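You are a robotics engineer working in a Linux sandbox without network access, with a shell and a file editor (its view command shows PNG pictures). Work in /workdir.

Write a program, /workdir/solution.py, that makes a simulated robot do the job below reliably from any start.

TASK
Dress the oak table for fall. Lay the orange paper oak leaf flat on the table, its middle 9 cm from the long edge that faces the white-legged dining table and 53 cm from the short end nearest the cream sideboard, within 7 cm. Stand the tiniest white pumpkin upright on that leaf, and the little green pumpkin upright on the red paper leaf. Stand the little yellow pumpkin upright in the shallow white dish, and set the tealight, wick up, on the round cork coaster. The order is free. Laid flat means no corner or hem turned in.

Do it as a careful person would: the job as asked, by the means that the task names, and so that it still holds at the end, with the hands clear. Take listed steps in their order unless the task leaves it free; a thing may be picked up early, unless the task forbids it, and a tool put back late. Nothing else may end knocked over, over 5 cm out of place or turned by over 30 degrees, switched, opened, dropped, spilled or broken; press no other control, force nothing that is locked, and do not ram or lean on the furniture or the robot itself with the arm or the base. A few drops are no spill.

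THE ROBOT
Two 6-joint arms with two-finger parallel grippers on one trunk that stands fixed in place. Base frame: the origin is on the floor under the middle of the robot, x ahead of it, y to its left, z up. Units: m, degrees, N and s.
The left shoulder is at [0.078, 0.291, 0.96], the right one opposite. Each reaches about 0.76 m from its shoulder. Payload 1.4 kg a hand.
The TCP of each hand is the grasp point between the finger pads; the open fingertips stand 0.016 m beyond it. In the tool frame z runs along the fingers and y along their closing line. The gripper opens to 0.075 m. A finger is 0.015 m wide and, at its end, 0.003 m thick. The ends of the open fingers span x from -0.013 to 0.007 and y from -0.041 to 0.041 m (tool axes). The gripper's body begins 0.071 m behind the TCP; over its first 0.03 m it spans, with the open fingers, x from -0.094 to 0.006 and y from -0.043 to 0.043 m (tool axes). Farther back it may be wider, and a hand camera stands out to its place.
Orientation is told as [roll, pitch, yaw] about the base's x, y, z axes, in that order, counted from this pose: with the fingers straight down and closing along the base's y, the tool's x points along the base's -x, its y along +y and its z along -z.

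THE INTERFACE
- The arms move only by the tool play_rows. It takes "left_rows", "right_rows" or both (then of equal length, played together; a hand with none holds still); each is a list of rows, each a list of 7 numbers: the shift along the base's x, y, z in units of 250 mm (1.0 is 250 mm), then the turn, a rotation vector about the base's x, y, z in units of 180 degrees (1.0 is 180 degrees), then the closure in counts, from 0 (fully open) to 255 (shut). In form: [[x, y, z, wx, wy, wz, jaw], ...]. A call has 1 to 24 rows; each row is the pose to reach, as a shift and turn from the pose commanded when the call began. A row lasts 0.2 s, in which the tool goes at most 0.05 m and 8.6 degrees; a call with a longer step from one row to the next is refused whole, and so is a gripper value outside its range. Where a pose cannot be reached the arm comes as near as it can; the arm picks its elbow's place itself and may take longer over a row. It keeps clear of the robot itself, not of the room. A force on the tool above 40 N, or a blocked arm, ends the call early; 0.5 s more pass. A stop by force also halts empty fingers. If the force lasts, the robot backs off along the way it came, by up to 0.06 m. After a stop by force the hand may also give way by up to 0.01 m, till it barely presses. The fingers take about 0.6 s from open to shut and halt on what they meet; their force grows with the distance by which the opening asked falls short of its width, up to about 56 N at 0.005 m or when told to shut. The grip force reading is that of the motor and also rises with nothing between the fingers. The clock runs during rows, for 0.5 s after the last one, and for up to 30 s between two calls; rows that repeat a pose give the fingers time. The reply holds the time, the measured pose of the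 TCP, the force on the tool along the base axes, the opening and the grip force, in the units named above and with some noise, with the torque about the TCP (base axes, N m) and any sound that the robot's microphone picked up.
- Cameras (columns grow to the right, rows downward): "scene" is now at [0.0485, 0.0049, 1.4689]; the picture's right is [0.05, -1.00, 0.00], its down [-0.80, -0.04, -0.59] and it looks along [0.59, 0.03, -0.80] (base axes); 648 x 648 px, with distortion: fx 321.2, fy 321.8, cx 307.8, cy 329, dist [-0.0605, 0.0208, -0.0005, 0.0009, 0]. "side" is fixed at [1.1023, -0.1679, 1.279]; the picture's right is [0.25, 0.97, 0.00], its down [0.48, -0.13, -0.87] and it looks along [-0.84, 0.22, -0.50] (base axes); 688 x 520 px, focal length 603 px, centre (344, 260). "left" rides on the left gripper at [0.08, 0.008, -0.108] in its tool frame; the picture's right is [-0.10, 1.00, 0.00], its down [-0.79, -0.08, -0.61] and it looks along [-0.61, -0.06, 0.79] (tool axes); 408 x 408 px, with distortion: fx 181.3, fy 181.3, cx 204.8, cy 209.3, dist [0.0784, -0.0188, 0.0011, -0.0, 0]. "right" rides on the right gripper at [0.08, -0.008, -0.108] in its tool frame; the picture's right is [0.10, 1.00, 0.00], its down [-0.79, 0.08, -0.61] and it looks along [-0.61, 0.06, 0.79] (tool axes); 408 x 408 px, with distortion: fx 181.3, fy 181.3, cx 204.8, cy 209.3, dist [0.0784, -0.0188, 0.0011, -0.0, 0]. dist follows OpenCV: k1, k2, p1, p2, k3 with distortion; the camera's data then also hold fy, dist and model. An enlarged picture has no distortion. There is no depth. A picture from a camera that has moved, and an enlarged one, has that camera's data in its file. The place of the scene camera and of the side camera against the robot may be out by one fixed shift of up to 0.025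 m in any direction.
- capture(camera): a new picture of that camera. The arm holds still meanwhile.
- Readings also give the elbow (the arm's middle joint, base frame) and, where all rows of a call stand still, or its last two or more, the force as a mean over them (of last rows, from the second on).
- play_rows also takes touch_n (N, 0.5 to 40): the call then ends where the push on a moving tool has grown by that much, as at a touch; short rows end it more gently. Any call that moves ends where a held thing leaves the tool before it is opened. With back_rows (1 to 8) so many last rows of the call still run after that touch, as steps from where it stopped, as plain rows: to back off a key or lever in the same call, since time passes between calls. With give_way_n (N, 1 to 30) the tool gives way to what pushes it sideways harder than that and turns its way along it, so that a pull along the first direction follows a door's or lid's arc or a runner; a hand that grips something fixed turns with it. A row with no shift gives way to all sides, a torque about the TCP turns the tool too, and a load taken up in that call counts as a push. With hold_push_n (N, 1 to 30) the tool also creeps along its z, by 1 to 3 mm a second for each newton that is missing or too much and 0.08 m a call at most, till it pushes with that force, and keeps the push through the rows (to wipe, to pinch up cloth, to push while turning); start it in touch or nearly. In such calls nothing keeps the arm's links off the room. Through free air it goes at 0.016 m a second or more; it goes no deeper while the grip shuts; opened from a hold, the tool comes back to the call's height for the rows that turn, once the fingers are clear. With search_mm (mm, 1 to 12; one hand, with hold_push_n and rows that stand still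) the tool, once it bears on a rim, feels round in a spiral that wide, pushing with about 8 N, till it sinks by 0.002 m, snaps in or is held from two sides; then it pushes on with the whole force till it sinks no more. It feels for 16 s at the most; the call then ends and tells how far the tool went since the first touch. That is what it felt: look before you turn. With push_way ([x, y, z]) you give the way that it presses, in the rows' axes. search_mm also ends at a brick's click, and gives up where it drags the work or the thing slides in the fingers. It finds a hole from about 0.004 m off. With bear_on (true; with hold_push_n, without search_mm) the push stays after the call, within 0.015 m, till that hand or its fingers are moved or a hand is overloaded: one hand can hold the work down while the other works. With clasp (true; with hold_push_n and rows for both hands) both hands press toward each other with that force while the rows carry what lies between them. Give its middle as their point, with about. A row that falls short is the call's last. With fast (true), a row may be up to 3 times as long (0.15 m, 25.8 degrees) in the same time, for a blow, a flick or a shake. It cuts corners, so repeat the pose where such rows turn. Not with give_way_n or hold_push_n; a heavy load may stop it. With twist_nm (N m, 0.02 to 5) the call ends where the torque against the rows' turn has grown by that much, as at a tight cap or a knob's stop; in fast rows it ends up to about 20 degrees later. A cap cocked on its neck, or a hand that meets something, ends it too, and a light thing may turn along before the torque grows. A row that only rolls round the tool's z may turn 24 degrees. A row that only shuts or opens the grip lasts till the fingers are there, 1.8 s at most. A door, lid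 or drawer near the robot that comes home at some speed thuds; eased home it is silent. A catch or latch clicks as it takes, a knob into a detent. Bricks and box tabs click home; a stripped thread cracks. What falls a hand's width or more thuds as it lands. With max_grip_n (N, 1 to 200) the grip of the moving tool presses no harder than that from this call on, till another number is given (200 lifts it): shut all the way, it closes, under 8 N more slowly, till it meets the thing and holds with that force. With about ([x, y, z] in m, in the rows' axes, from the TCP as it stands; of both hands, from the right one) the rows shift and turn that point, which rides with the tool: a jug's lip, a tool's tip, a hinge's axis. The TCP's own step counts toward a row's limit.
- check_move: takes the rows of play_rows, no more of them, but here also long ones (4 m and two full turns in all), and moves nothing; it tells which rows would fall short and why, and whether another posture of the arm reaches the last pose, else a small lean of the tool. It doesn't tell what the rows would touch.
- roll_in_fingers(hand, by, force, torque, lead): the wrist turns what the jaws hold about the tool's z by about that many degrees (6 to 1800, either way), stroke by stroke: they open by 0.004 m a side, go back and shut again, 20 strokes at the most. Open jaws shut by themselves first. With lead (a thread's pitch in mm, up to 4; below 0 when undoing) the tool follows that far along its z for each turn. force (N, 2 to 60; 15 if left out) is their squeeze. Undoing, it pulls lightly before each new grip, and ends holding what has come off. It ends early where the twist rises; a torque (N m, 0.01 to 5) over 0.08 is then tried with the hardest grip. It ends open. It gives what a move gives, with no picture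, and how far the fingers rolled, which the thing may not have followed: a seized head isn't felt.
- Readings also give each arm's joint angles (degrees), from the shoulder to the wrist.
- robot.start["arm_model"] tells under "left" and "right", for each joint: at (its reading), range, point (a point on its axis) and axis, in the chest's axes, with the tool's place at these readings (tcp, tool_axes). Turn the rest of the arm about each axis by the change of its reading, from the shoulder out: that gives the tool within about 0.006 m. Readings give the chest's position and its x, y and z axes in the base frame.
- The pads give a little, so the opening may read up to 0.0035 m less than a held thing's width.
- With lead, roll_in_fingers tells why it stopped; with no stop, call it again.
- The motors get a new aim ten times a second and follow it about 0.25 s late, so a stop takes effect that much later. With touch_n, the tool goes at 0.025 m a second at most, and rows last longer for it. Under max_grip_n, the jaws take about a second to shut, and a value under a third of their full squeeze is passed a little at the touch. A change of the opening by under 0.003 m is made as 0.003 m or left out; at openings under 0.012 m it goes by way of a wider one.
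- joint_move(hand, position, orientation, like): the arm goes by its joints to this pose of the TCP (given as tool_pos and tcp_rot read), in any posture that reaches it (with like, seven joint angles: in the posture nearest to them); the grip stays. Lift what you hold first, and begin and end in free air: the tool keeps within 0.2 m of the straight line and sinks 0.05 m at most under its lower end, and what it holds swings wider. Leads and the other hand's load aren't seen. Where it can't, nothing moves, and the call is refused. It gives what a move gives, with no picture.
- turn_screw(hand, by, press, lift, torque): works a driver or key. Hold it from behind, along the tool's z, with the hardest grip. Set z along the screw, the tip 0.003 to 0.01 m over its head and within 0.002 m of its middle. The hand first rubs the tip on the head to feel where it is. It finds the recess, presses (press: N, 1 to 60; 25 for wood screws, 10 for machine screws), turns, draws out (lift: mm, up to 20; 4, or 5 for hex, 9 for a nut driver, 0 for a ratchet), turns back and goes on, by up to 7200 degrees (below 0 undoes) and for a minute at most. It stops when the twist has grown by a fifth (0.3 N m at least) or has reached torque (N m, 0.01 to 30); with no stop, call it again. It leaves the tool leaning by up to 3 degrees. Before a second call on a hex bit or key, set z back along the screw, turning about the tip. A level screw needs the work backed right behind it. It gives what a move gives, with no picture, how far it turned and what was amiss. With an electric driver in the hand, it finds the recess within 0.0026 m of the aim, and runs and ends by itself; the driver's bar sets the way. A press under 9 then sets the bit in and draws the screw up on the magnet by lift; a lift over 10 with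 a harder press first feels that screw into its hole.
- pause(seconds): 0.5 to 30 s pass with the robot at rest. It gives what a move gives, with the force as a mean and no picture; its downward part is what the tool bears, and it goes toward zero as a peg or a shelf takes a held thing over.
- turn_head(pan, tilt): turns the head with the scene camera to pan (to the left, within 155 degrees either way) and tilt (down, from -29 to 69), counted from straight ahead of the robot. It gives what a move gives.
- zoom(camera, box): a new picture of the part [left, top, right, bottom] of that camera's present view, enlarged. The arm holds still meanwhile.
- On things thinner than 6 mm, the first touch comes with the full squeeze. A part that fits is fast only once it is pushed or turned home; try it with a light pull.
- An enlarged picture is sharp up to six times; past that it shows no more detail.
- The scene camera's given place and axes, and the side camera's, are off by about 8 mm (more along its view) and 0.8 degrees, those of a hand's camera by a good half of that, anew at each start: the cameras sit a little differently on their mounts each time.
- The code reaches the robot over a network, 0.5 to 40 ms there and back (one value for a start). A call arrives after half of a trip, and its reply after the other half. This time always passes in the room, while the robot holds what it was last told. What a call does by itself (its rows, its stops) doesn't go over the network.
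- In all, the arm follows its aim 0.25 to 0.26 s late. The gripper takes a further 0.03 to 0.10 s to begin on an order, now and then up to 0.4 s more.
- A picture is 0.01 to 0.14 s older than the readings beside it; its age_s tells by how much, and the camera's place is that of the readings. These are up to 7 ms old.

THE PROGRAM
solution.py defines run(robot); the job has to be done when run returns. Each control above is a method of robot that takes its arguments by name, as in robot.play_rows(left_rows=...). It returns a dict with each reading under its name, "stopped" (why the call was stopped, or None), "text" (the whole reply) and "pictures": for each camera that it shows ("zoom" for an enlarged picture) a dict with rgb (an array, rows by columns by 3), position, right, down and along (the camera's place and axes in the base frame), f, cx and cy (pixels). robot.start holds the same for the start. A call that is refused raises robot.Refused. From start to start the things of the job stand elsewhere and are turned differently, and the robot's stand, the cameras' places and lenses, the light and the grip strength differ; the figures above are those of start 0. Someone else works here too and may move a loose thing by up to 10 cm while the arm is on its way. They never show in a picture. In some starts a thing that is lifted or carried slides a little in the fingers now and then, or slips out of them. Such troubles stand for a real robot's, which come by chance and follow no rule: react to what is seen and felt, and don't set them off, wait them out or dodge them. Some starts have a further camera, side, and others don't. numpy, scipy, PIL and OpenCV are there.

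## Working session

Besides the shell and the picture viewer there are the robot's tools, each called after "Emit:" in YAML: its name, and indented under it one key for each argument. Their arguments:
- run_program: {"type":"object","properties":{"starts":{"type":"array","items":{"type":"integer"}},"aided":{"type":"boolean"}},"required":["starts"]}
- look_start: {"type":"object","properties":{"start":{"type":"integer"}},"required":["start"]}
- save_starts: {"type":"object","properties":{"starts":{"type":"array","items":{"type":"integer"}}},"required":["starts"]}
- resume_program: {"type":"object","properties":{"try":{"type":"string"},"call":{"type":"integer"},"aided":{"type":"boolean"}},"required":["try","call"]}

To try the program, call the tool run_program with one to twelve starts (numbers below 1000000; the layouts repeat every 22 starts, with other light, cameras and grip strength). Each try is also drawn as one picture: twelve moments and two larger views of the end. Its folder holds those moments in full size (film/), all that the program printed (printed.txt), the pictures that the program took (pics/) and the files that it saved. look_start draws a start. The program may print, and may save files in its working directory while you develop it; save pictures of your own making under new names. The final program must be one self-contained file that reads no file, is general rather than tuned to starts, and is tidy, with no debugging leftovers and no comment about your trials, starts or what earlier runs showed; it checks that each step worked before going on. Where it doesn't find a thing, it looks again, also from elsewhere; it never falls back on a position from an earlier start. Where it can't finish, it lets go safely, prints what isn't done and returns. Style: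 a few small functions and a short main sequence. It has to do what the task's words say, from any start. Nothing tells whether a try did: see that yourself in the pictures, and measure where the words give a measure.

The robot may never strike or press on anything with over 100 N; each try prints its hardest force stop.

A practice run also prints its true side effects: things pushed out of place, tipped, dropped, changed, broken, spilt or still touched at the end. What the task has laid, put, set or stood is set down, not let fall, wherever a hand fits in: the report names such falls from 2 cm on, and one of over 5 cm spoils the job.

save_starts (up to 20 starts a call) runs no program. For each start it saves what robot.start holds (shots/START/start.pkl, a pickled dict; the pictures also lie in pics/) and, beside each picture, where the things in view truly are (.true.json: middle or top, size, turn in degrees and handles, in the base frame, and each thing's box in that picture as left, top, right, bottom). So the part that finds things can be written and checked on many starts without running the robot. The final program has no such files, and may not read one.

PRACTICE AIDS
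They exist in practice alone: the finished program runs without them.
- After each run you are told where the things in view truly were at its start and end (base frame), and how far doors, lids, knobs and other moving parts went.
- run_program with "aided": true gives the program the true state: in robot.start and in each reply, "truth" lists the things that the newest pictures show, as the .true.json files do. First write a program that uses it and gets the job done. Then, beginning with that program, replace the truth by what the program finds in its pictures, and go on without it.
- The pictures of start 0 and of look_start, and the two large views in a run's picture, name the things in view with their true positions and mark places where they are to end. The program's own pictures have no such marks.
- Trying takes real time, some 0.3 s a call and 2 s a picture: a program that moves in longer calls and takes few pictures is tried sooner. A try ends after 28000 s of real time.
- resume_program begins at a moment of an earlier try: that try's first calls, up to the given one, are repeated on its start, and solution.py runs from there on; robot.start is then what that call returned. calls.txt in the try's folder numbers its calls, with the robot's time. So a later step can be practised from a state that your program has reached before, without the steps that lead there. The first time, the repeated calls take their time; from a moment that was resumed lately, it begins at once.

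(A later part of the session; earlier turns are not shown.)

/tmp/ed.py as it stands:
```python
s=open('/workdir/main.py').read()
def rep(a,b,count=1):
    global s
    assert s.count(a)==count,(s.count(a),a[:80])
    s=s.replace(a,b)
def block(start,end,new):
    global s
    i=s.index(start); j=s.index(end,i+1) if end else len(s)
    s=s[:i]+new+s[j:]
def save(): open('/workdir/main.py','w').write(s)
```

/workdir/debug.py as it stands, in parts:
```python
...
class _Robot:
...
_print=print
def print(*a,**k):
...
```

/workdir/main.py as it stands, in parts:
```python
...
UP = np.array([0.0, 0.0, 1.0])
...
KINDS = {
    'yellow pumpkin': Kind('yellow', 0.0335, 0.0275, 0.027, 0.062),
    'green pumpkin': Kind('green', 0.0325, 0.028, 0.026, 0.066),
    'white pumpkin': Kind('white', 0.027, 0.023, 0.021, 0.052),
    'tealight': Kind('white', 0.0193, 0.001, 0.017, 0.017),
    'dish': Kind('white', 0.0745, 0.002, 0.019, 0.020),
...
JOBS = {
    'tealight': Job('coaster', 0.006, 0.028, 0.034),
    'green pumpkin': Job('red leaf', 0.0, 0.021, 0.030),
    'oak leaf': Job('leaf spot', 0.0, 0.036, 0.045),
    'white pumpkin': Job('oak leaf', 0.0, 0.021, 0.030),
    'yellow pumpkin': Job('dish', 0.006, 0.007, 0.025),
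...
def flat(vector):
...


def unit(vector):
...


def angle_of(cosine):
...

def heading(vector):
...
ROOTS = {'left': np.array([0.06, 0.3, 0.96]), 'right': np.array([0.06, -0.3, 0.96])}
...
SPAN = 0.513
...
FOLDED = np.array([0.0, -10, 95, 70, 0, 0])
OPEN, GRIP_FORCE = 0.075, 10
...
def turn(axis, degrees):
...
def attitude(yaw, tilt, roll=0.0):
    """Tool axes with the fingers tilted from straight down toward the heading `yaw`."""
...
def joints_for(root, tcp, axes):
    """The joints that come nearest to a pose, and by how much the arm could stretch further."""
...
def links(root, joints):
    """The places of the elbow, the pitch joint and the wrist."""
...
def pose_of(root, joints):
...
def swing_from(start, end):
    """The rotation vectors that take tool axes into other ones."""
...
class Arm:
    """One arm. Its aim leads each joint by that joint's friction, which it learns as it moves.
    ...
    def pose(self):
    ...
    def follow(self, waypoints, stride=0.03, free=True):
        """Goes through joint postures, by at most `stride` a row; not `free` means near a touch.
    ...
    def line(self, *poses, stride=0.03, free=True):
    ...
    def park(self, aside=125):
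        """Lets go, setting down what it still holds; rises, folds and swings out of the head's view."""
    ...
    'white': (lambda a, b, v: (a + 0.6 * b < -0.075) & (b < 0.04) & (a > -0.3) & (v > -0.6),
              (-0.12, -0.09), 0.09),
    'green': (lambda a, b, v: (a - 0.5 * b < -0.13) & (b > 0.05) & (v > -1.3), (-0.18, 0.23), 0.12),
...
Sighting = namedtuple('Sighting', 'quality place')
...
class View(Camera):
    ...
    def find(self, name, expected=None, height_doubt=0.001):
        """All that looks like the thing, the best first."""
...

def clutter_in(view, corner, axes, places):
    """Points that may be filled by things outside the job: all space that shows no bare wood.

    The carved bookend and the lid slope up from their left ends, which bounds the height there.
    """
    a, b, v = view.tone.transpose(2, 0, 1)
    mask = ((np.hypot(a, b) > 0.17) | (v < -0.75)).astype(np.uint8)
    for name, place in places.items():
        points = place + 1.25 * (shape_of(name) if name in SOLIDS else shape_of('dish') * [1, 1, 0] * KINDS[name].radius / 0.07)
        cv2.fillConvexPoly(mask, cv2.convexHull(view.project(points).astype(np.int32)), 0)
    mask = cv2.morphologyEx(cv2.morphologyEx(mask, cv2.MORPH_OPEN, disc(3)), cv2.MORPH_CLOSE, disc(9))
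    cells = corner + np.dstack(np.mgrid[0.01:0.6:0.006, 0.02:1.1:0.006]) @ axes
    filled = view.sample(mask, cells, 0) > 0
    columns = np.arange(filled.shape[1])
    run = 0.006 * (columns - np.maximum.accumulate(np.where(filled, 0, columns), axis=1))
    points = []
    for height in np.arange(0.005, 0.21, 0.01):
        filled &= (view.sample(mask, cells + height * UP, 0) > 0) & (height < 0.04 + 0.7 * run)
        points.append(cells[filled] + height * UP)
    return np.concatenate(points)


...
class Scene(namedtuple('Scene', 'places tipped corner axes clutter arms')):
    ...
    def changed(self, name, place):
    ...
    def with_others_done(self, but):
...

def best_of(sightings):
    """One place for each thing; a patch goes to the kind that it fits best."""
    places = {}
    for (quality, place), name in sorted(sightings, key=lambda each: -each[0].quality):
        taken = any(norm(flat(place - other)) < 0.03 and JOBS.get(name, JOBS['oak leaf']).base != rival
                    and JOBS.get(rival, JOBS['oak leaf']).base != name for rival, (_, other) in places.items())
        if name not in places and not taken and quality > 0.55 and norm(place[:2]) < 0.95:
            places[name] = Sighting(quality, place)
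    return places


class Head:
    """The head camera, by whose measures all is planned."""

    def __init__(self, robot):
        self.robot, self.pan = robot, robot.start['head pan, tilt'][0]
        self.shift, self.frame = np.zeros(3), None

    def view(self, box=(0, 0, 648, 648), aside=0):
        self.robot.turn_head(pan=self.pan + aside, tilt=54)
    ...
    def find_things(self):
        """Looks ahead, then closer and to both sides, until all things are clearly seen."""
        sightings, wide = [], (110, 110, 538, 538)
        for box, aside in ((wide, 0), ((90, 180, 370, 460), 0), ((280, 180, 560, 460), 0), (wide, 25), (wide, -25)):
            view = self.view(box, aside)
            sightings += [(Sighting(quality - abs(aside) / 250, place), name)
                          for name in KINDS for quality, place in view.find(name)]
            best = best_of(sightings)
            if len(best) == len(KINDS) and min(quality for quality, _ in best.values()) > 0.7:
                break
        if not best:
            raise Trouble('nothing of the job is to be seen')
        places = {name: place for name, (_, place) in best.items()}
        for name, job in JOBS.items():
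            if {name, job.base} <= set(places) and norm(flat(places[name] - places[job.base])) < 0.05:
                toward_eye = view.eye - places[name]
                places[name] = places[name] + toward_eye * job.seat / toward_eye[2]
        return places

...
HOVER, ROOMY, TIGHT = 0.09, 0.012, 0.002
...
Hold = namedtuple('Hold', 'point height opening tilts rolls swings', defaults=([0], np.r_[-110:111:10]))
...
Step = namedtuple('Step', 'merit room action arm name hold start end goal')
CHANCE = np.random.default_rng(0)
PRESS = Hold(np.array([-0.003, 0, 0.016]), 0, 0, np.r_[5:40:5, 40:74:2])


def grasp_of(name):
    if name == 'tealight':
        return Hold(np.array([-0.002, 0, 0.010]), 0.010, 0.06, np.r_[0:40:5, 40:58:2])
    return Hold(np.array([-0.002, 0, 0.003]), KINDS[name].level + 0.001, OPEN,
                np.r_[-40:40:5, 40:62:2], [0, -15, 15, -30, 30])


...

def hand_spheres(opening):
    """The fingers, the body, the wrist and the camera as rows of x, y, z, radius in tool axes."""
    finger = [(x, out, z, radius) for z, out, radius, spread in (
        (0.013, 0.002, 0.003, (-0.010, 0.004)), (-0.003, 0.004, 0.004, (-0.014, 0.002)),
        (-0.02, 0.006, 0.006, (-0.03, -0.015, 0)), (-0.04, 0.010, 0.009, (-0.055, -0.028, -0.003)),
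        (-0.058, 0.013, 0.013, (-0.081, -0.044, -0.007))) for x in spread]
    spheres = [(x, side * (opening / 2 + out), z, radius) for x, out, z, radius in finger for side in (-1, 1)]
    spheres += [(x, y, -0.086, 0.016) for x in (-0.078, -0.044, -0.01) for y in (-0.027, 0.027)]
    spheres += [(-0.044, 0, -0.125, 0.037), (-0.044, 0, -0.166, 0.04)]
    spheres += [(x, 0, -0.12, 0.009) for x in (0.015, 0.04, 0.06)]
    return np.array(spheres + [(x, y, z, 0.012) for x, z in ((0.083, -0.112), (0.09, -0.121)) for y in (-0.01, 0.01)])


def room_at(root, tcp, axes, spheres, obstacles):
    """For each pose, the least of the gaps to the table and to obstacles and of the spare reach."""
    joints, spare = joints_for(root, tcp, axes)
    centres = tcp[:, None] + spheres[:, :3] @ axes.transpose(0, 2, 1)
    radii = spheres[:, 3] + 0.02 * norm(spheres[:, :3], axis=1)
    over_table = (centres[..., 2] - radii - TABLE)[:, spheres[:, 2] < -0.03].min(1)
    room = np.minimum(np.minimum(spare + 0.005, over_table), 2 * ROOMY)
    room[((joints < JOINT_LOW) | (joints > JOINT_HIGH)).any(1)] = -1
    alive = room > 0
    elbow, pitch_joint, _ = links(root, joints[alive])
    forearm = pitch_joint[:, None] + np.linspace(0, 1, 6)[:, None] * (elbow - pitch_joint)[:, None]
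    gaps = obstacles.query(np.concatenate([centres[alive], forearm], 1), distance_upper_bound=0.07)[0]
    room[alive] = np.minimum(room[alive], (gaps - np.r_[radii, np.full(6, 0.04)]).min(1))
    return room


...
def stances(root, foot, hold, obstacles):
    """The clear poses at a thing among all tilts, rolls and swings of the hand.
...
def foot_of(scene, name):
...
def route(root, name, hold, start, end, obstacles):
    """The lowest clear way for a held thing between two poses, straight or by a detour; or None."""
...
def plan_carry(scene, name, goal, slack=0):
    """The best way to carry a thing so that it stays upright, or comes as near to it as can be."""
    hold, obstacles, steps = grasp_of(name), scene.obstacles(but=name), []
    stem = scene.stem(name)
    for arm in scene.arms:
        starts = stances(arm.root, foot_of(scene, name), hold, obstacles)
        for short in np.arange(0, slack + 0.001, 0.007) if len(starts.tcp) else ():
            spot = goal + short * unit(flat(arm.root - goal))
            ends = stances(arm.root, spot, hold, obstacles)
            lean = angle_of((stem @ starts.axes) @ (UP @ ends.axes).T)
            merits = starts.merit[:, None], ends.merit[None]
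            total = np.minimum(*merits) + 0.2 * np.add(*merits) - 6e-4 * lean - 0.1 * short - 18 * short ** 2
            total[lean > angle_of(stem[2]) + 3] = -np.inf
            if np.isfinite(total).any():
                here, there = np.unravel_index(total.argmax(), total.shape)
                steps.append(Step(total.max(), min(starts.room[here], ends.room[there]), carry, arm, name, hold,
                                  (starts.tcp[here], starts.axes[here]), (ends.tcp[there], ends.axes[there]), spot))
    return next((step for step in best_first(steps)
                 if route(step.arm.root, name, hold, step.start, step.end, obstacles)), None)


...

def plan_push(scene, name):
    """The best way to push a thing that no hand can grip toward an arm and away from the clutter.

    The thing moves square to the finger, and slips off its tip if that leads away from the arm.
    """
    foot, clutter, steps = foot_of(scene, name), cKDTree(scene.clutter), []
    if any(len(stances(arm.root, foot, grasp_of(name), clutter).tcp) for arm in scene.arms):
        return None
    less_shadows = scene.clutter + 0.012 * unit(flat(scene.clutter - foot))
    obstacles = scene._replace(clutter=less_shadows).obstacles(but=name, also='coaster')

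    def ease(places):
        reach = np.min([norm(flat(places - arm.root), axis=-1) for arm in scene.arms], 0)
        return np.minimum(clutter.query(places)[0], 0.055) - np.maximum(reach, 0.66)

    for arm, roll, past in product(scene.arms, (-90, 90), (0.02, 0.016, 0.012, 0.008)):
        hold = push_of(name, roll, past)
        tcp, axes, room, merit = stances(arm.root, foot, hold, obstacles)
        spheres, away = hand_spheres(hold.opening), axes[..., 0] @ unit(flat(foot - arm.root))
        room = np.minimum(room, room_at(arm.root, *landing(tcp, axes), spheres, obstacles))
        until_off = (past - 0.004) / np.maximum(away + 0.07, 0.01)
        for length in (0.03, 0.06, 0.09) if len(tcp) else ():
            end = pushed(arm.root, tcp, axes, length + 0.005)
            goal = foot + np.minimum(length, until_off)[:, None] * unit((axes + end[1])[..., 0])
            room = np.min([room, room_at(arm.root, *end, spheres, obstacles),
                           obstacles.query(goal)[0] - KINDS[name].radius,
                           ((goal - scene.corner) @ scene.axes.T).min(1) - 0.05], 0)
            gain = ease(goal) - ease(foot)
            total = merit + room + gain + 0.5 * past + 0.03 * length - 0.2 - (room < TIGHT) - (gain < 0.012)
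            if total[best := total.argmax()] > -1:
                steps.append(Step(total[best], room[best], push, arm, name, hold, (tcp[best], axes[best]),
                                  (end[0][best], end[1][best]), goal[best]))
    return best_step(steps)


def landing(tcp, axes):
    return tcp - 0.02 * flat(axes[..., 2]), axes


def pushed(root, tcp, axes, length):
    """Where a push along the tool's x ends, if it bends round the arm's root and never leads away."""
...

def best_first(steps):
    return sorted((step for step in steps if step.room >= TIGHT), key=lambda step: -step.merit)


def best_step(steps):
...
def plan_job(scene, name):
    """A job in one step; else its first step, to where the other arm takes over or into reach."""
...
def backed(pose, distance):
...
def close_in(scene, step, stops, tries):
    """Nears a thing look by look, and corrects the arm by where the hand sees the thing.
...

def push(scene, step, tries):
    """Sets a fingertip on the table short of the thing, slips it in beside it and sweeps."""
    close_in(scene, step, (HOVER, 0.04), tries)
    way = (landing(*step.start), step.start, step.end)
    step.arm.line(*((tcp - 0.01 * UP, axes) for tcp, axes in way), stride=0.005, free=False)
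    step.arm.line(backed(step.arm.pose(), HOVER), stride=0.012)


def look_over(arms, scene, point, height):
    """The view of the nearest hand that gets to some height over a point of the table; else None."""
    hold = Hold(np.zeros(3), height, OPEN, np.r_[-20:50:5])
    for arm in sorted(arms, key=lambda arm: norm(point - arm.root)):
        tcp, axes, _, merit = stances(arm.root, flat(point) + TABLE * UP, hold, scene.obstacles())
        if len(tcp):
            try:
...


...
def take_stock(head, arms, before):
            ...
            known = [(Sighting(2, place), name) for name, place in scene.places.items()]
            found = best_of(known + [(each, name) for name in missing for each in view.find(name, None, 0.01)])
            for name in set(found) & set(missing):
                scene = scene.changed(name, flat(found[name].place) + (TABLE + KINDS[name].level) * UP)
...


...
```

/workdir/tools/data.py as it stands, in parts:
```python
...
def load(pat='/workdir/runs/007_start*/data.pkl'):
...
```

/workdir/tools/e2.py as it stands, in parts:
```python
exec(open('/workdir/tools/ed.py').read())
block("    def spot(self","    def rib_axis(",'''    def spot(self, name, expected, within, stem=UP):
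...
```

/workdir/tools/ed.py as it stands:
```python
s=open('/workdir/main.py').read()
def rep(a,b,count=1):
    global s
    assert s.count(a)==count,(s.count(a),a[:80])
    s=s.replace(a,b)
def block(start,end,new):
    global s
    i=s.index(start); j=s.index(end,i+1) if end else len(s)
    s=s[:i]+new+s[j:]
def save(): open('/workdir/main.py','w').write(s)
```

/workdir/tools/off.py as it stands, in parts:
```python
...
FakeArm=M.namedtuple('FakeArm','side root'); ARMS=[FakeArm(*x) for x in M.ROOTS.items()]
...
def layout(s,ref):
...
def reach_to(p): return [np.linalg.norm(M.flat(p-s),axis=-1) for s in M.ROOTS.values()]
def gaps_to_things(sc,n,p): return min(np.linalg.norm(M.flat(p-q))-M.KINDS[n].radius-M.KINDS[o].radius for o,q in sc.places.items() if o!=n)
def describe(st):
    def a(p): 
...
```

View /workdir/view/a.png

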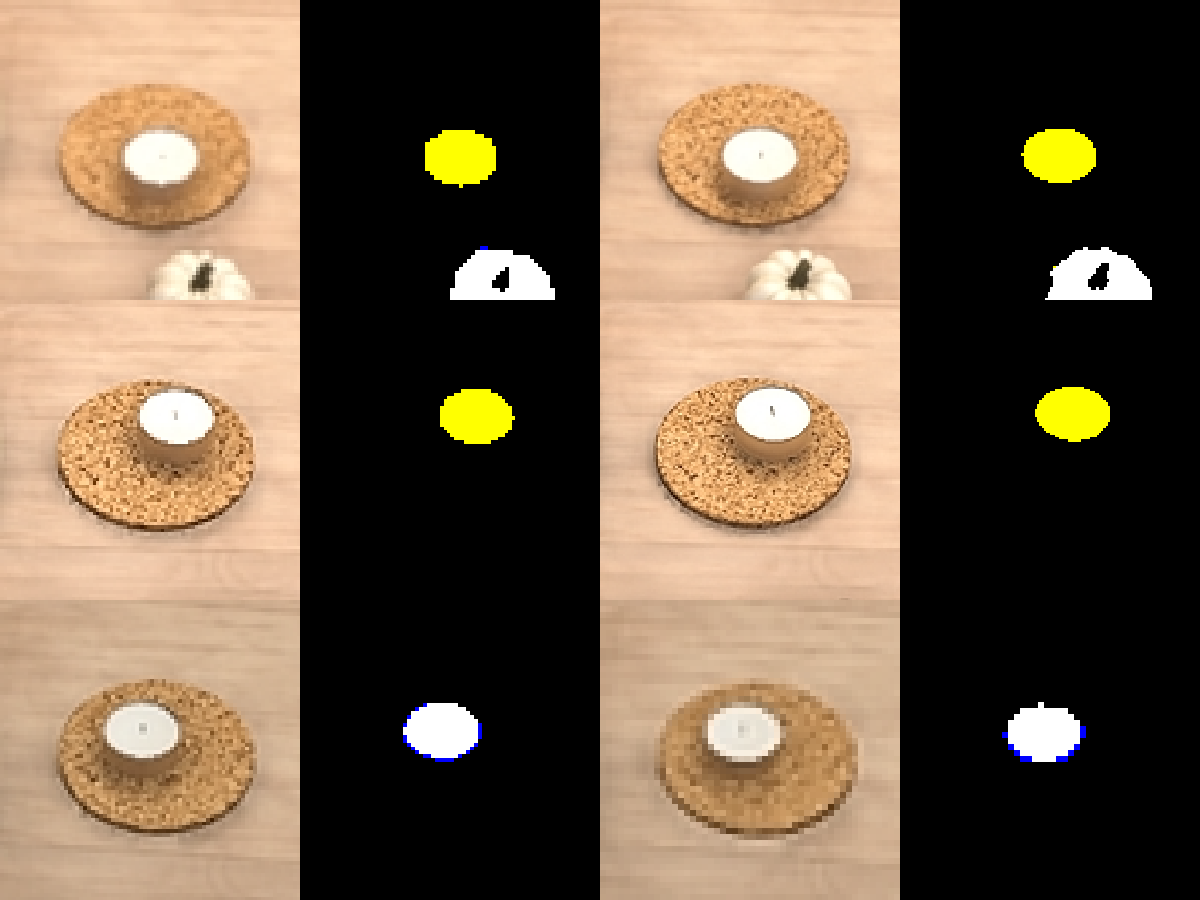

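```bash
cd /workdir/tools && cat > t41.py <<'EOF'
import sys; sys.path.insert(0,'/workdir')
import main as M, numpy as np
from scipy.spatial import cKDTree
root=M.ROOTS['left']; far=cKDTree([[9,9,9.]])
for name in ('green pumpkin','white pumpkin'):
  k=M.KINDS[name]
  for pz,dh in ((.003,.001),(.009,.001),(.009,.006)):
    out=[]
    for roll in (0,30,45,60,75):
        best=None
        for D in np.arange(.68,.79,.002):
            h=M.Hold(np.array([-.002,0,pz]),k.level+dh,M.OPEN,np.r_[40:80:2],[roll,-roll],np.r_[-30:31:5])
            s=M.stances(root,root*[1,1,0]+[D,0,M.TABLE],h,far)
            if len(s.tcp):
                i=s.merit.argmax(); sp=M.hand_spheres(M.OPEN); c=s.tcp[i]+sp[:,:3]@s.axes[i].T
                best=f"r{roll}: D {D:.3f} tilt {M.angle_of(-s.axes[i][2,2]):.0f} low {((c[:,2]-sp[:,3]).min()-M.TABLE)*1000:.0f} incl {90-M.angle_of(abs(s.axes[i][2,1])):.0f}"
        out.append(best)
    print(name,pz,dh,*out,sep=' | ')
EOF
OMP_NUM_THREADS=1 python3 t41.py
```

```text
green pumpkin | 0.003 | 0.001 | r0: D 0.712 tilt 56 low 8 incl 0 | r30: D 0.724 tilt 58 low -2 incl 25 | r45: D 0.738 tilt 62 low -9 incl 39 | r60: D 0.740 tilt 60 low -13 incl 49 | r75: D 0.736 tilt 56 low -15 incl 53
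green pumpkin | 0.009 | 0.001 | r0: D 0.724 tilt 58 low 6 incl 0 | r30: D 0.734 tilt 60 low 0 incl 26 | r45: D 0.748 tilt 64 low -7 incl 39 | r60: D 0.748 tilt 62 low -11 incl 50 | r75: D 0.746 tilt 58 low -12 incl 55
green pumpkin | 0.009 | 0.006 | r0: D 0.730 tilt 60 low 5 incl 0 | r30: D 0.740 tilt 62 low 5 incl 26 | r45: D 0.754 tilt 66 low -2 incl 40 | r60: D 0.760 tilt 68 low -7 incl 53 | r75: D 0.758 tilt 64 low -8 incl 60
white pumpkin | 0.003 | 0.001 | r0: D 0.706 tilt 54 low 8 incl 0 | r30: D 0.718 tilt 56 low -7 incl 24 | r45: D 0.734 tilt 60 low -14 incl 38 | r60: D 0.730 tilt 56 low -17 incl 46 | r75: D 0.726 tilt 52 low -18 incl 50
white pumpkin | 0.009 | 0.001 | r0: D 0.718 tilt 56 low 6 incl 0 | r30: D 0.728 tilt 58 low -4 incl 25 | r45: D 0.744 tilt 62 low -11 incl 39 | r60: D 0.740 tilt 58 low -15 incl 47 | r75: D 0.736 tilt 54 low -15 incl 51
white pumpkin | 0.009 | 0.006 | r0: D 0.724 tilt 58 low 6 incl 0 | r30: D 0.734 tilt 60 low 0 incl 26 | r45: D 0.748 tilt 64 low -7 incl 39 | r60: D 0.748 tilt 62 low -11 incl 50 | r75: D 0.746 tilt 58 low -12 incl 55
```

```bash
cd /workdir && for r in 035_start10 035_start32 036_start10 036_start32; do echo == $r; grep -A9 'STEP push' runs/$r/log.txt | grep -v -e stem | sed -e 's/array//g' -e "s/'//g" -e 's/  */ /g' | cut -c1-210 | grep -e STEP -e spot -e touch -e survey; done; grep EXP runs/037*/log.txt | cut -c1-260; cat exp_drag.py | head -60
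```

```text
== 035_start10
== 035_start32
== 036_start10
[51 76s] STEP push tealight right room 2 tilt 72 roll 90 from [772.2 -56.6 811.9] to [745.6 26.7 780.4]
[56 91s] spot tealight (([ 0.3, -0.3, -0.7]), dz -0.3, vs true, ([ -7., -16.]))
[59 93s] spot tealight (([-3.1, -0.4, -1. ]), dz -0.6, vs true, ([-10., -16.]))
[62 105s] touch z 808.1 err [ 2.9 -1.9 6. ] dq [-0.17, -0.46, 0.0, -0.04, -0.22, 0.09] F [5.5, 2.1, -1.4] w 32.9
[75 127s] STEP push tealight right room 3 tilt 74 roll 90 from [774. -38.6 811.3] to [766.9 20.3 780. ]
[80 143s] spot tealight (([2.2, 0.2, 2.3]), dz 2.3, vs true, ([ -5., -16.]))
[83 144s] spot tealight (([-0.9, -2.4, -0.4]), dz -0.4, vs true, ([ -9., -18.]))
[85 153s] touch z 800.3 err [-0.3 -0.4 -1.5] dq [-0.0, -0.09, 0.65, -0.66, -0.07, 0.11] F [-9.7, -4.3, 2.6] w 32.9
== 036_start32
[51 77s] STEP push tealight right room 4 tilt 74 roll 90 from [771.8 -64.3 811.6] to [746.9 19.6 780.3]
[56 92s] spot tealight (([-0.6, -2.1, -0.2]), dz 0.1, vs true, ([ -7., -25.]))
[59 93s] spot tealight (([-1.9, -1.4, -1.2]), dz -0.9, vs true, ([ -8., -24.]))
[61 103s] touch z 802.9 err [ 1.3 -1.5 1.3] dq [-0.16, 0.24, -0.71, 0.37, 0.08, -0.02] F [9.1, 3.0, -1.4] w 33.1
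[74 125s] STEP push tealight right room 2 tilt 76 roll 90 from [768.9 -33.2 811.7] to [764.7 15.4 779.6]
[79 140s] spot tealight (([2.8, 0.1, 2.2]), dz 1.8, vs true, ([ -4., -23.]))
[82 142s] spot tealight (([-2.7, -0.8, -0.6]), dz -1.0, vs true, ([ -9., -24.]))
[84 150s] touch z 811.2 err [ 2.6 -1.4 8.9] dq [-0.18, -0.63, 0.0, -0.17, 0.04, 0.05] F [-9.1, -3.2, 3.3] w 33.1
EXP land tip [762.8 -54.3 782.9] tea [767.5 -26.6 788. ] tea in tool [24.7 16.5  8.7] past plan 5 swing -4.1 elbow [16.5, 81.5, 0.0, 46.5, -20.4, 88.0, 89.3] F [-4.8, -1.8, 2.3]
EXP start tip [775.9 -45.9 779.6] tea [767.5 -26.6 788. ] tea in tool [21.1 14.9 -6.6] past plan 5 swing -3.4 elbow [16.7, 90.5, 0.0, 27.9, -10.1, 87.5, 89.5] F [-8.4, -2.9, 2.2]
EXP 0 tip [776.1 -37.1 785.5] tea [768.5 -19.6 788. ] tea in tool [19.   9.6 -4.4] past plan 5 swing -3.6 elbow [17.4, 91.3, 0.0, 25.7, -9.7, 87.9, 89.5] F [0.6, 0.6, -0.5]
EXP 1 tip [770.3 -25.8 780.9] tea [771.5 -11.6 788. ] tea in tool [12.9 16.2  1.2] past plan 5 swing -3.2 elbow [18.4, 91.3, 0.0, 26.7, -10.6, 88.1, 89.5] F [13.1, 3.9, -5.0]
EXP 2 tip [765.7 -16.1 780.8] tea [774.5  -7.6 788. ] tea in tool [ 4.8 17.8  6.2] past plan 5 swing -2.6 elbow [19.2, 90.8, 0.0, 27.8, -11.3, 88.1, 89.6] F [7.1, 1.3, -2.2]
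EXP 3 tip [760.5  -4.4 780.7] tea [774.5  -7.6 788. ] tea in tool [-8.2 18.1  6.6] past plan 5 swing -1.8 elbow [20.2, 90.7, 0.0, 27.8, -11.0, 88.2, 89.5] F [0.8, 0.0, -0.7]
EXP 4 tip [754.5   7.4 779.6] tea [774.5  -7.6 788. ] tea in tool [-21.6  19.4   7. ] past plan 5 swing -0.8 elbow [21.2, 90.6, 0.0, 28.0, -10.9, 88.2, 89.5] F [-11.9, -4.1, 3.8]
EXP 5 tip [752.4  13.5 780.7] tea [774.5  -7.6 788. ] tea in tool [-28.2  18.2   6.7] past plan 5 swing -0.2 elbow [21.6, 91.1, 0.0, 27.3, -11.1, 88.2, 89.5] F [1.5, 0.1, -0.8]
EXP 6 tip [745.8  27.4 780.9] tea [774.5  -7.6 788. ] tea in tool [-43.8  17.9   6.4] past plan 5 swing 0.9 elbow [22.8, 91.2, 0.0, 27.0, -11.0, 88.2, 89.5] F [7.5, 2.4, -2.2]
EXP 7 tip [741.1  36.8 781.2] tea [774.5  -7.6 788. ] tea in tool [-54.4  17.6   6.2] past plan 5 swing 1.6 elbow [23.6, 91.0, 0.0, 27.2, -10.9, 88.4, 89.6] F [4.8, 1.9, -2.0]



def run(robot):
    robot=_R[0]=_Robot(robot)
    arms={s:Arm(robot,s) for s in SHOULDERS}; robot.turn_head(pan=15,tilt=54); robot.zoom(camera='scene',box=[0,0,648,648])
    side='right'; arm=arms[side]; arm.restate_aim(); arm.opening=0; S=SHOULDERS[side]; first=True; gap=np.array([-.008,.005,.02])
    for tilt,roll,swing,press,stride in TESTS:
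        T=_T['tealight'][0].copy(); T[2]=TABLE+.015
        axes=attitude(heading(T-S)+swing,tilt,roll); out=unit(flat(axes[:,2]))
        def best():
            for over in np.arange(.03,-.03,-.001):
                if joints_for(side,T+gap+out*over+(.002-press)*UP-axes@[-.003,0,.016],axes)[1]>0: break
            return over
        pose=lambda up=0: (T+gap+out*best()+(.002+up)*UP-axes@[-.003,0,.016],axes)
        if first: arm.unfold(*backed(pose(),HOVER))
        for back in (HOVER,.05,.03)[0 if first else 2:]:
            arm.line(backed(pose(),back),stride=.015); seen=arm.look().spot('tealight',T+gap,.05)
            if seen is not None: gap=seen-T
        first=False
        arm.line(pose(.012),stride=.008); arm.line(pose(-press),stride=.006,free=False); arm.picture()
        t0=_T['tealight'][0].copy(); p0=arm.pose()[0]; rec=[]
        for pull in (.012,.024,.036):
            arm.line((pose(-press)[0]-pull*out,axes),stride=stride,free=False); arm.picture(); d=_T['tealight'][0]-t0; f=arm.pose()[0]-p0
            rec.append(f'{-f@out*1000:.0f}/{-d@out*1000:.0f}/z{f[2]*1000:.0f}')
        arm.line((arm.pose()[0]+.03*UP,axes),stride=.012)
        _print('T',tilt,press,stride,f'D {norm(flat(T-S)):.3f} over {best()*1000:.0f} gap',(gap*1000).round(),f'z {(p0-pose()[0])[2]*1000:.0f} out {(p0-pose()[0])@out*1000:.0f}','press',(t0-T)[:2]*1000,*rec)
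    arm.park(); robot.zoom(camera='scene',box=[0,0,648,648])
TESTS=[(66,90,-5,.008,.004),(68,90,-5,.008,.002),(68,90,-5,.012,.004),(66,90,-5,.008,.002),(66,90,-5,.008,.004),(66,90,-5,.005,.004),(66,90,-5,.008,.004),(64,90,-5,.008,.004)]
```

```bash
cd /workdir && cat > exp_span.py <<'EOF'

def run(robot):
    global SPAN
    R=_R[0]=_Robot(robot); arm=Arm(R,'right'); arm.park(); arm.opening=.033
    axes=attitude(12,76,90); q=joints_for(arm.root,np.array([.9,0,.89]),axes)[0]
    arm.follow([np.r_[q[0],FOLDED[1:]],q])
    tcp,axes=pose_of(arm.root,q); out=unit(links(arm.root,q)[1]-arm.root)
    for k in range(0,9):
        t=tcp+out*.001*k
        row=np.r_[(t-arm.aim[0])/.25,swing_from(arm.aim[1],axes)/np.pi].tolist()+[143]
        c=R.check_move(right_rows=[row])['text'][:150]
        r=R.play_rows(right_rows=[row]*3); arm.reply=r; arm.aim=(t,axes)
        _print(k,r['right_joint angles'],(arm.pose()[0]-tcp)@out*1000,r['stopped'],r['text'][:60].replace('\n',' '),'|',c)
EOF
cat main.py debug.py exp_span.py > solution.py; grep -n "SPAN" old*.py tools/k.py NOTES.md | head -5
```

```text
old1.py:70:SPAN = 0.513
old1.py:101:    span = np.clip(np.hypot(out, up), 0.1, SPAN)
old1.py:108:    return np.stack([azimuth, *np.degrees(rest)], -1), SPAN - np.hypot(out, up)
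old3.py:74:SPAN = 0.513
old3.py:105:    span = np.clip(np.hypot(out, up), 0.1, SPAN)
```

Emit:
run_program:
  starts: [10]
  aided: true

```text
start 10: the program ran to its end; ended at 35 s after 24 calls; force stops 1, the hardest at 40 N; side effects: none; picture: runs/040_start10/film.png
truly, at the start (base frame, m): paper oak leaf middle [0.759, -0.229, 0.78], its own corners [[0.849, -0.201, 0.78], [0.698, -0.197, 0.78], [0.715, -0.276, 0.78], [0.819, -0.256, 0.78]], 100% lying open; table edge near the pumpkin candle top [0.629, -0.106, 0.78], turned -135.0 degrees; tiny white pumpkin middle [0.606, -0.025, 0.806], turned 36.0 degrees; tealight middle [0.774, -0.011, 0.788], turned -38.0 degrees; coaster top [0.679, 0.184, 0.786], turned -135.0 degrees; little green pumpkin middle [0.563, 0.16, 0.813], turned 131.0 degrees; red paper leaf middle [0.477, 0.322, 0.78], its own corners [[0.529, 0.402, 0.78], [0.411, 0.305, 0.78], [0.476, 0.257, 0.78], [0.541, 0.338, 0.78]], 100% lying open; little yellow pumpkin middle [0.335, 0.238, 0.811], turned 122.0 degrees; candle dish top [0.431, 0.106, 0.786], turned -135.0 degrees; white candle dish middle [0.431, 0.106, 0.79], turned -135.0 degrees; coaster middle [0.679, 0.184, 0.783], turned -135.0 degrees
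truly, at the end (base frame, m): paper oak leaf middle [0.759, -0.229, 0.78], its own corners [[0.849, -0.201, 0.78], [0.698, -0.197, 0.78], [0.715, -0.276, 0.78], [0.819, -0.256, 0.78]], 100% lying open; table edge near the pumpkin candle top [0.629, -0.106, 0.78], turned -135.0 degrees; tiny white pumpkin middle [0.606, -0.025, 0.806], turned 36.0 degrees; tealight middle [0.774, -0.011, 0.788], turned -38.0 degrees; coaster top [0.679, 0.184, 0.786], turned -135.0 degrees; little green pumpkin middle [0.563, 0.16, 0.813], turned 131.0 degrees; red paper leaf middle [0.477, 0.322, 0.78], its own corners [[0.529, 0.402, 0.78], [0.411, 0.305, 0.78], [0.476, 0.257, 0.78], [0.541, 0.338, 0.78]], 100% lying open; little yellow pumpkin middle [0.335, 0.238, 0.811], turned 122.0 degrees; candle dish top [0.431, 0.106, 0.786], turned -135.0 degrees; brown carved bookend middle [0.906, -0.123, 0.878], turned -135.0 degrees; white candle dish middle [0.431, 0.106, 0.79], turned -135.0 degrees; coaster middle [0.679, 0.184, 0.783], turned -135.0 degrees; thin coverless book middle [1.003, -0.215, 0.865], turned -135.0 degrees; glue-stained coverless book middle [1.024, -0.234, 0.86], turned -135.0 degrees; tall coverless book middle [1.046, -0.259, 0.864], turned -135.0 degrees; blue pumpkin lid middle [0.866, -0.378, 0.822], turned -171.0 degrees
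0 [17.8, 84.2, 0.0, 26.8, -7.8, 95.8, 91.5] 0.524762963074608 None time: 26.4 left_tool_pos: [0.3003, 0.1451, 1.0013] left_tcp_ | every row is in reach
1 [17.8, 84.4, 0.0, 26.2, -7.5, 95.8, 91.5] 1.085281391646779 None time: 27.5 left_tool_pos: [0.3003, 0.1451, 1.0013] left_tcp_ | every row is in reach
2 [17.8, 85.2, 0.0, 25.0, -6.9, 95.8, 91.5] 1.6853531088931404 None time: 28.6 left_tool_pos: [0.3003, 0.1451, 1.0013] left_tcp_ | every row is in reach
3 [17.8, 87.1, 0.0, 23.9, -4.4, 95.8, 91.5] -1.4151391618630254 None time: 29.7 left_tool_pos: [0.3003, 0.1451, 1.0013] left_tcp_ | every row is in reach
4 [17.8, 87.1, 0.0, 23.9, -4.4, 95.8, 91.5] -1.4133537960623919 None time: 30.9 left_tool_pos: [0.3003, 0.1451, 1.0013] left_tcp_ | every row is in reach
5 [17.8, 87.1, 0.0, 23.9, -4.4, 95.8, 91.5] -1.4115684302617564 None time: 32.0 left_tool_pos: [0.3002, 0.1451, 1.0013] left_tcp_ | every row is in reach
6 [17.8, 87.1, 0.0, 23.9, -4.4, 95.8, 91.5] -1.4097830644611227 None time: 32.7 left_tool_pos: [0.3002, 0.1451, 1.0013] left_tcp_ | right hand would fall short: row 1 (row 1: the arm is stretched; short by 0.003 m and 0.0 degrees; no clear posture reaches the last pose from here)
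7 [17.8, 87.1, 0.0, 23.9, -4.4, 95.8, 91.5] -1.4062123328598553 None time: 33.8 left_tool_pos: [0.3002, 0.1451, 1.0013] left_tcp_ | every row is in reach
8 [17.8, 89.0, 0.0, 21.8, -2.8, 95.8, 91.5] -2.4634908947576486 stopped in row 2 (right hand): the force on the tool passed its limit at 40 N (the readings are from after the stop); the commanded pose is now the measured one time: 34.6 left_tool_pos: [0.3002, 0.1451, 1.0013] left_tcp_ | every row is in reach
```

```bash
cd /workdir
cat > /tmp/e.py <<'EOF'
exec(open('/workdir/tools/ed.py').read())
rep("""              (-0.12, -0.09), 0.09),""","""              (-0.14, -0.115), 0.125),""")
block("def best_of(sightings):","class Head:",'''def best_of(sightings, frame):
    """One place on the table for each thing; a patch goes to the kind that it fits best."""
    best, stacked = {}, [{name, job.base} for name, job in JOBS.items()]
    for (quality, place), name in sorted(sightings, key=lambda each: -each[0].quality):
        taken = any(norm(flat(place - other)) < 0.03 and {name, rival} not in stacked
                    for rival, (_, other) in best.items())
        on_table = norm(flat(place)) < 0.95 and (frame is None or from_edge(place, *frame) > 0)
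        if quality > 0.55 and on_table and not taken:
            best.setdefault(name, Sighting(quality, place))
    return best


''')
rep("""def clutter_in(view,""","""def from_edge(places, corner, axes):
    return ((places - corner) @ axes.T).min(-1)


def clutter_in(view,""")
rep("best = best_of(sightings)\n","best = best_of(sightings, self.frame)\n")
rep("""            found = best_of(known + [(each, name) for name in missing for each in view.find(name, None, 0.01)])
""","""            new = [(each, name) for name in missing for each in view.find(name, height_doubt=0.01)]
            found = best_of(known + new, head.frame)
""")
block("def grasp_of(name):","def hand_spheres",'''def grasp_of(name, distance):
    """A far pumpkin is taken higher up and nearer the fingertips, which lets the hand lie flatter."""
    if name == 'tealight':
        return Hold(np.array([-0.002, 0, 0.010]), 0.010, 0.06, np.r_[0:40:5, 40:58:2])
    far = np.interp(distance, [0.705, 0.745], [0, 1])
    rolls = [0, -15, 15, -30, 30] + [-45, 45] * int(far > 0.5)
    return Hold(np.array([-0.002, 0, 0.003 + 0.006 * far]), KINDS[name].level + 0.001 + 0.005 * far,
                OPEN, np.r_[-40:40:5, 40:68:2], rolls)


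def push_of(roll):
    """The hand lies on its side, and its lower fingertip stands on the table beside the tealight."""
    point = np.array([EDGE[0] + KINDS['tealight'].radius + 0.006, -0.018 * np.sign(roll), EDGE[2]])
    return Hold(point, 0.004, 0.033, np.r_[44:78:2], [roll], np.r_[-60:61:4])


''')
rep("PRESS = Hold(","EDGE = np.array([0.007, 0, 0.016])\nPRESS = Hold(")
rep("[:, spheres[:, 2] < -0.03].min(1)","[:, spheres[:, 2] < -0.07].min(1)")
rep("""    hold, obstacles, steps = grasp_of(name), scene.obstacles(but=name), []
    stem = scene.stem(name)
    for arm in scene.arms:
        starts = stances(arm.root, foot_of(scene, name), hold, obstacles)
""","""    foot, stem, obstacles, steps = foot_of(scene, name), scene.stem(name), scene.obstacles(but=name), []
    for arm in scene.arms:
        hold = grasp_of(name, norm(flat(foot - arm.root)))
        starts = stances(arm.root, foot, hold, obstacles)
""")
rep("if route(step.arm.root, name, hold, step.start, step.end, obstacles)), None)","if route(step.arm.root, name, step.hold, step.start, step.end, obstacles)), None)")
block("def plan_push(scene, name):","def best_first",'''def plan_push(scene, name):
    """The best way to push a tealight that no hand can grip toward the arms and off the clutter."""
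    foot, clutter, steps = foot_of(scene, name), cKDTree(scene.clutter), []
    if name != 'tealight' or any(len(stances(arm.root, foot, grasp_of(name, 0), clutter).tcp)
                                 for arm in scene.arms):
        return None
    less_shadows = scene.clutter + 0.012 * unit(flat(scene.clutter - foot))
    obstacles = scene._replace(clutter=less_shadows).obstacles(but=name, also='coaster')

    def ease(places):
        near, far = np.sort([norm(flat(places - arm.root), axis=-1) for arm in scene.arms], 0)
        return np.minimum(clutter.query(places)[0], 0.055) - 0.8 * np.maximum(near, 0.67) - 0.2 * far

    for arm, roll, past in product(scene.arms, (-90, 90), np.arange(-0.012, 0.025, 0.004)):
        hold = push_of(roll)
        *start, room, _ = stances(arm.root, foot + past * unit(flat(foot - arm.root)), hold, obstacles)
        spheres, end, goals = hand_spheres(hold.opening), start, foot
        room = np.minimum(room, room_at(arm.root, *shifted(start, -0.02), spheres, obstacles))
        for _ in range(6) if len(room) else ():
            for _ in range(4):
                end = swept(arm.root, *end, 0.005)
                goals = shoved(goals, KINDS[name].radius, *shifted(end, np.array([[[0]], [[-0.012]]])))
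            room = np.min([room, room_at(arm.root, *end, spheres, obstacles),
                           obstacles.query(goals[0])[0] - KINDS[name].radius,
                           from_edge(goals[0], scene.corner, scene.axes) - 0.05], 0)
            gain = ease(goals).mean(0) - ease(foot)
            total = gain + np.minimum(room, ROOMY) - 0.2 - (room < TIGHT) - (gain < 0.003)
            if total[best := total.argmax()] > -1:
                poses = [(tcp[best], axes[best]) for tcp, axes in (start, end)]
                steps.append(Step(total[best], room[best], push, arm, name, hold, *poses, goals[0, best]))
    return best_step(steps)


def shifted(pose, ahead):
    return pose[0] + ahead * unit(flat(pose[1][..., 2])), pose[1]


def swept(root, tcp, axes, length):
    """Where a push along the tool's x ends, if it bends round the arm's root and never leads away."""
    before, after = flat(tcp - root), flat(tcp + length * axes[..., 0] - root)
    after = unit(after) * np.minimum(*norm([before, after], axis=-1, keepdims=True))
    return tcp + after - before, turn(2, heading(after) - heading(before)) @ axes


def shoved(place, radius, tcp, axes):
    """Where a round thing goes as it gives way to the straight edge of a finger or to its tip."""
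    along = unit(flat(axes[..., 2]))
    away = flat(place - tcp - axes @ EDGE)
    away = away - along * np.minimum((away * along).sum(-1, keepdims=True), 0)
    return place + unit(away) * np.maximum(radius - norm(away, axis=-1, keepdims=True), 0)


''')
block("def push(scene, step, tries):","def look_over",'''def push(scene, step, tries):
    """Sets a fingertip on the table short of the thing, slips it well in beside it and sweeps."""
    close_in(scene, step, (HOVER, 0.04), tries)
    arm, way = step.arm, (shifted(step.start, -0.02), shifted(step.start, 0.008), shifted(step.end, 0.008))
    arm.follow([joints_for(arm.root, tcp - 0.005 * UP, axes)[0] for tcp, axes in way], 0.005, free=False)
    arm.line(backed(arm.pose(), HOVER), stride=0.012)


''')
save()
EOF
python3 /tmp/e.py && python3 -c "import main" && cat tools/t30.py tools/off4.py
```

```text
from off import *
from off4 import draw
import cv2
refs=pickle.load(open('/workdir/tools/refs.pkl','rb'))
sc=layout(10,refs[10]); ims=[]
def hand(im,st):
    px=lambda p:(int(200-p[1]*500),int(470-p[0]*500))
    for pose,c in ((st.start,(255,255,0)),(st.end,(255,0,255))):
        for x in M.hand_spheres(st.hold.opening): cv2.circle(im,px(pose[0]+pose[1]@x[:3]),max(1,int(x[3]*500)),c,1)
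    return im
for _ in range(12):
    t=time.time(); st=M.next_step(sc,M.Counter())
    if st is None: break
    print(describe(st),sc.place(st.name),'->',st.goal,'reach',np.round(reach_to(sc.place(st.name)),3),'past',round(.016-st.hold.point[2],3),'len',np.linalg.norm(st.end[0]-st.start[0]).round(3),'spare',M.joints_for(st.arm.root,*st.start)[1].round(4),'merit',round(st.merit,3),round(time.time()-t))
    ims.append(cv2.resize(hand(draw(sc,describe(st)),st)[:280,60:340],(420,420)))
    sc=sc.changed(st.name,st.goal+M.KINDS[st.name].level*M.UP)
ims=(ims*6)[-6:]
cv2.imwrite('/workdir/view/a.png',np.vstack([np.hstack(ims[i:i+3]) for i in (0,3)]))
from off import *
import cv2, multiprocessing as mp
refs=pickle.load(open('/workdir/tools/refs.pkl','rb'))
def make(k,FAR=.70):
    rng=np.random.default_rng(k); s=k%22
    sc=layout(s,refs[{10:10,14:36,11:36,17:36}.get(s,43)])
    for _ in range(200):
        n=rng.choice(M.SOLIDS); p=sc.place(n)+M.turn(2,rng.uniform(0,360))@[rng.uniform(.05,.1),0,0]
        uv=(p-sc.corner)@sc.axes.T
        if uv.min()>.05 and gaps_to_things(sc,n,p)>0 and sc.obstacles(but=n).query(p)[0]>M.KINDS[n].radius and min(reach_to(p))>FAR: break
    return sc.changed(n,p),n
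def draw(sc,label):
    im=np.zeros((400,400,3),np.uint8); px=lambda p:(int(200-p[1]*500),int(470-p[0]*500))
    for p in sc.clutter: cv2.circle(im,px(p),2,(80,int((p[2]-.78)*1200),255),-1)
    for n,p in sc.places.items(): cv2.circle(im,px(p),int(M.KINDS[n].radius*500),(0,255,0),1); cv2.putText(im,n[:3],px(p),0,.4,(255,255,255))
    for S in M.ROOTS.values(): cv2.circle(im,px(S),int(.696*500),(255,100,0),1)
    cv2.putText(im,label,(5,15),0,.5,(255,255,255)); return im
def one(k):
    sc,n=make(k); return draw(sc,str(k))[:300,40:360]
if __name__=='__main__':
    ims=[one(int(k)) for k in sys.argv[1:]]
    ims+=[ims[0]*0]*(-len(ims)%4)
    cv2.imwrite('/workdir/view/a.png',np.vstack([np.hstack(ims[i:i+4]) for i in range(0,len(ims),4)]))
```

```bash
cd /workdir/tools && cat > off5.py <<'EOF'
"""offline closed loop: far tealight, planner's belief too hopeful by b, true tip 2 mm short"""
from off import *
import multiprocessing as mp
refs=pickle.load(open('/workdir/tools/refs.pkl','rb'))
def make(k,FAR=.697):
    if k<0: return layout(10,refs[10])
    rng=np.random.default_rng(k); s=[x for x in range(22) if x!=10][k%21]
    sc=layout(s,refs[{10:10,14:36,11:36,17:36}.get(s,43)]); n='tealight'; hits=[]
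    for _ in range(60):
        p=sc.place(n)+M.turn(2,rng.uniform(0,360))@[rng.uniform(.05,.1),0,0]
        if M.from_edge(p,sc.corner,sc.axes)>.05 and min(reach_to(p))>FAR and gaps_to_things(sc,n,p)>0.005 and sc.obstacles(but=n).query(p)[0]>M.KINDS[n].radius+.005: return sc.changed(n,p)
def loop(sc,b,keep=None):
    n='tealight'; out=[]; sc=sc.with_others_done(n)
    for _ in range(8):
        p=sc.place(n); arms=[FakeArm(a.side,a.root+b*M.unit(M.flat(p-a.root))) for a in ARMS]
        st=M.plan_job(sc._replace(arms=arms),n)
        if keep is not None: keep.append((sc,st))
        if st is None: return out,False
        if st.action is M.carry: return out+['grip'+st.arm.side[0]],True
        q=[M.joints_for(st.arm.root,*M.shifted(x,d))[0] for x,d in ((st.start,-.02),(st.start,.008),(st.end,.008))]
        for q1 in np.r_[np.linspace(q[0],q[1],8),np.linspace(q[1],q[2],30)]:
            p=M.shoved(p,.019,*M.shifted(M.pose_of(M.ROOTS[st.arm.side],q1),-.002))
        sc=sc.changed(n,p); r=reach_to(p)
        out.append(describe(st)[3:]+f" L{np.linalg.norm(st.end[0]-st.start[0])*100:.0f} ->{r[0]:.3f},{r[1]:.3f}")
    return out,False
def one(a):
    k,b=a; sc=make(k)
    if sc is None: return None
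    t=time.time(); out,ok=loop(sc,b); r=reach_to(sc.place('tealight'))
    return f"{k} b{b*1000:.0f} {r[0]:.3f},{r[1]:.3f} {time.time()-t:.0f}s {'OK  ' if ok else 'LEFT'} "+' | '.join(out)
if __name__=='__main__':
    A=[(-1,b) for b in (-.005,0,.005,.01)] if sys.argv[1]=='10' else [(k,.004) for k in range(int(sys.argv[2]),int(sys.argv[3]))]
    with mp.Pool(2) as P:
        for r in P.imap(one,A):
            if r: print(r,flush=True)
EOF
OMP_NUM_THREADS=1 python3 off5.py 10; OMP_NUM_THREADS=1 timeout 500 python3 off5.py r 0 42
```

```text
-1 b-5 0.779,0.770 2s LEFT 
-1 b0 0.779,0.770 2s LEFT 
-1 b5 0.779,0.770 2s LEFT 
-1 b10 0.779,0.770 5s LEFT > l r3 t72 ro-90 y2>y2 L12 ->0.788,0.772
0 b4 0.777,0.704 0s OK   gripr
2 b4 0.758,0.698 0s OK   gripr
3 b4 0.790,0.734 3s LEFT 
4 b4 0.882,0.740 2s LEFT 
7 b4 0.860,0.728 12s OK   > r r3 t56 ro90 y3>y3 L12 ->0.778,0.727 | > r r7 t58 ro90 y-10>y-10 L12 ->0.711,0.749 | > r r2 t66 ro90 y-6>y-6 L6 ->0.675,0.756 | gripl
9 b4 0.833,0.707 0s OK   gripr
13 b4 0.953,0.702 3s OK   > r r3 t46 ro90 y3>y3 L12 ->0.877,0.701 | gripr
14 b4 0.733,0.707 0s OK   gripr
17 b4 0.777,0.734 4s OK   > r r5 t60 ro90 y-6>y-6 L12 ->0.703,0.748 | gripl
19 b4 0.790,0.732 6s LEFT > r r6 t70 ro90 y11>y11 L2 ->0.779,0.730
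21 b4 0.822,0.725 8s OK   > r r4 t54 ro90 y3>y3 L12 ->0.738,0.724 | > l r3 t64 ro-90 y-7>y-7 L12 ->0.728,0.631 | gripr
23 b4 0.778,0.713 4s OK   > r r3 t58 ro90 y15>y15 L8 ->0.713,0.697 | gripr
24 b4 0.813,0.700 0s OK   gripr
25 b4 0.808,0.710 0s OK   gripr
28 b4 0.827,0.704 0s OK   gripr
30 b4 0.797,0.710 0s OK   gripr
34 b4 0.931,0.733 5s OK   > r r5 t62 ro90 y7>y7 L12 ->0.848,0.724 | > r r7 t68 ro90 y15>y15 L12 ->0.751,0.699 | gripr
35 b4 0.822,0.707 2s LEFT 
38 b4 0.744,0.706 0s OK   gripr
40 b4 0.779,0.707 0s OK   gripr
```

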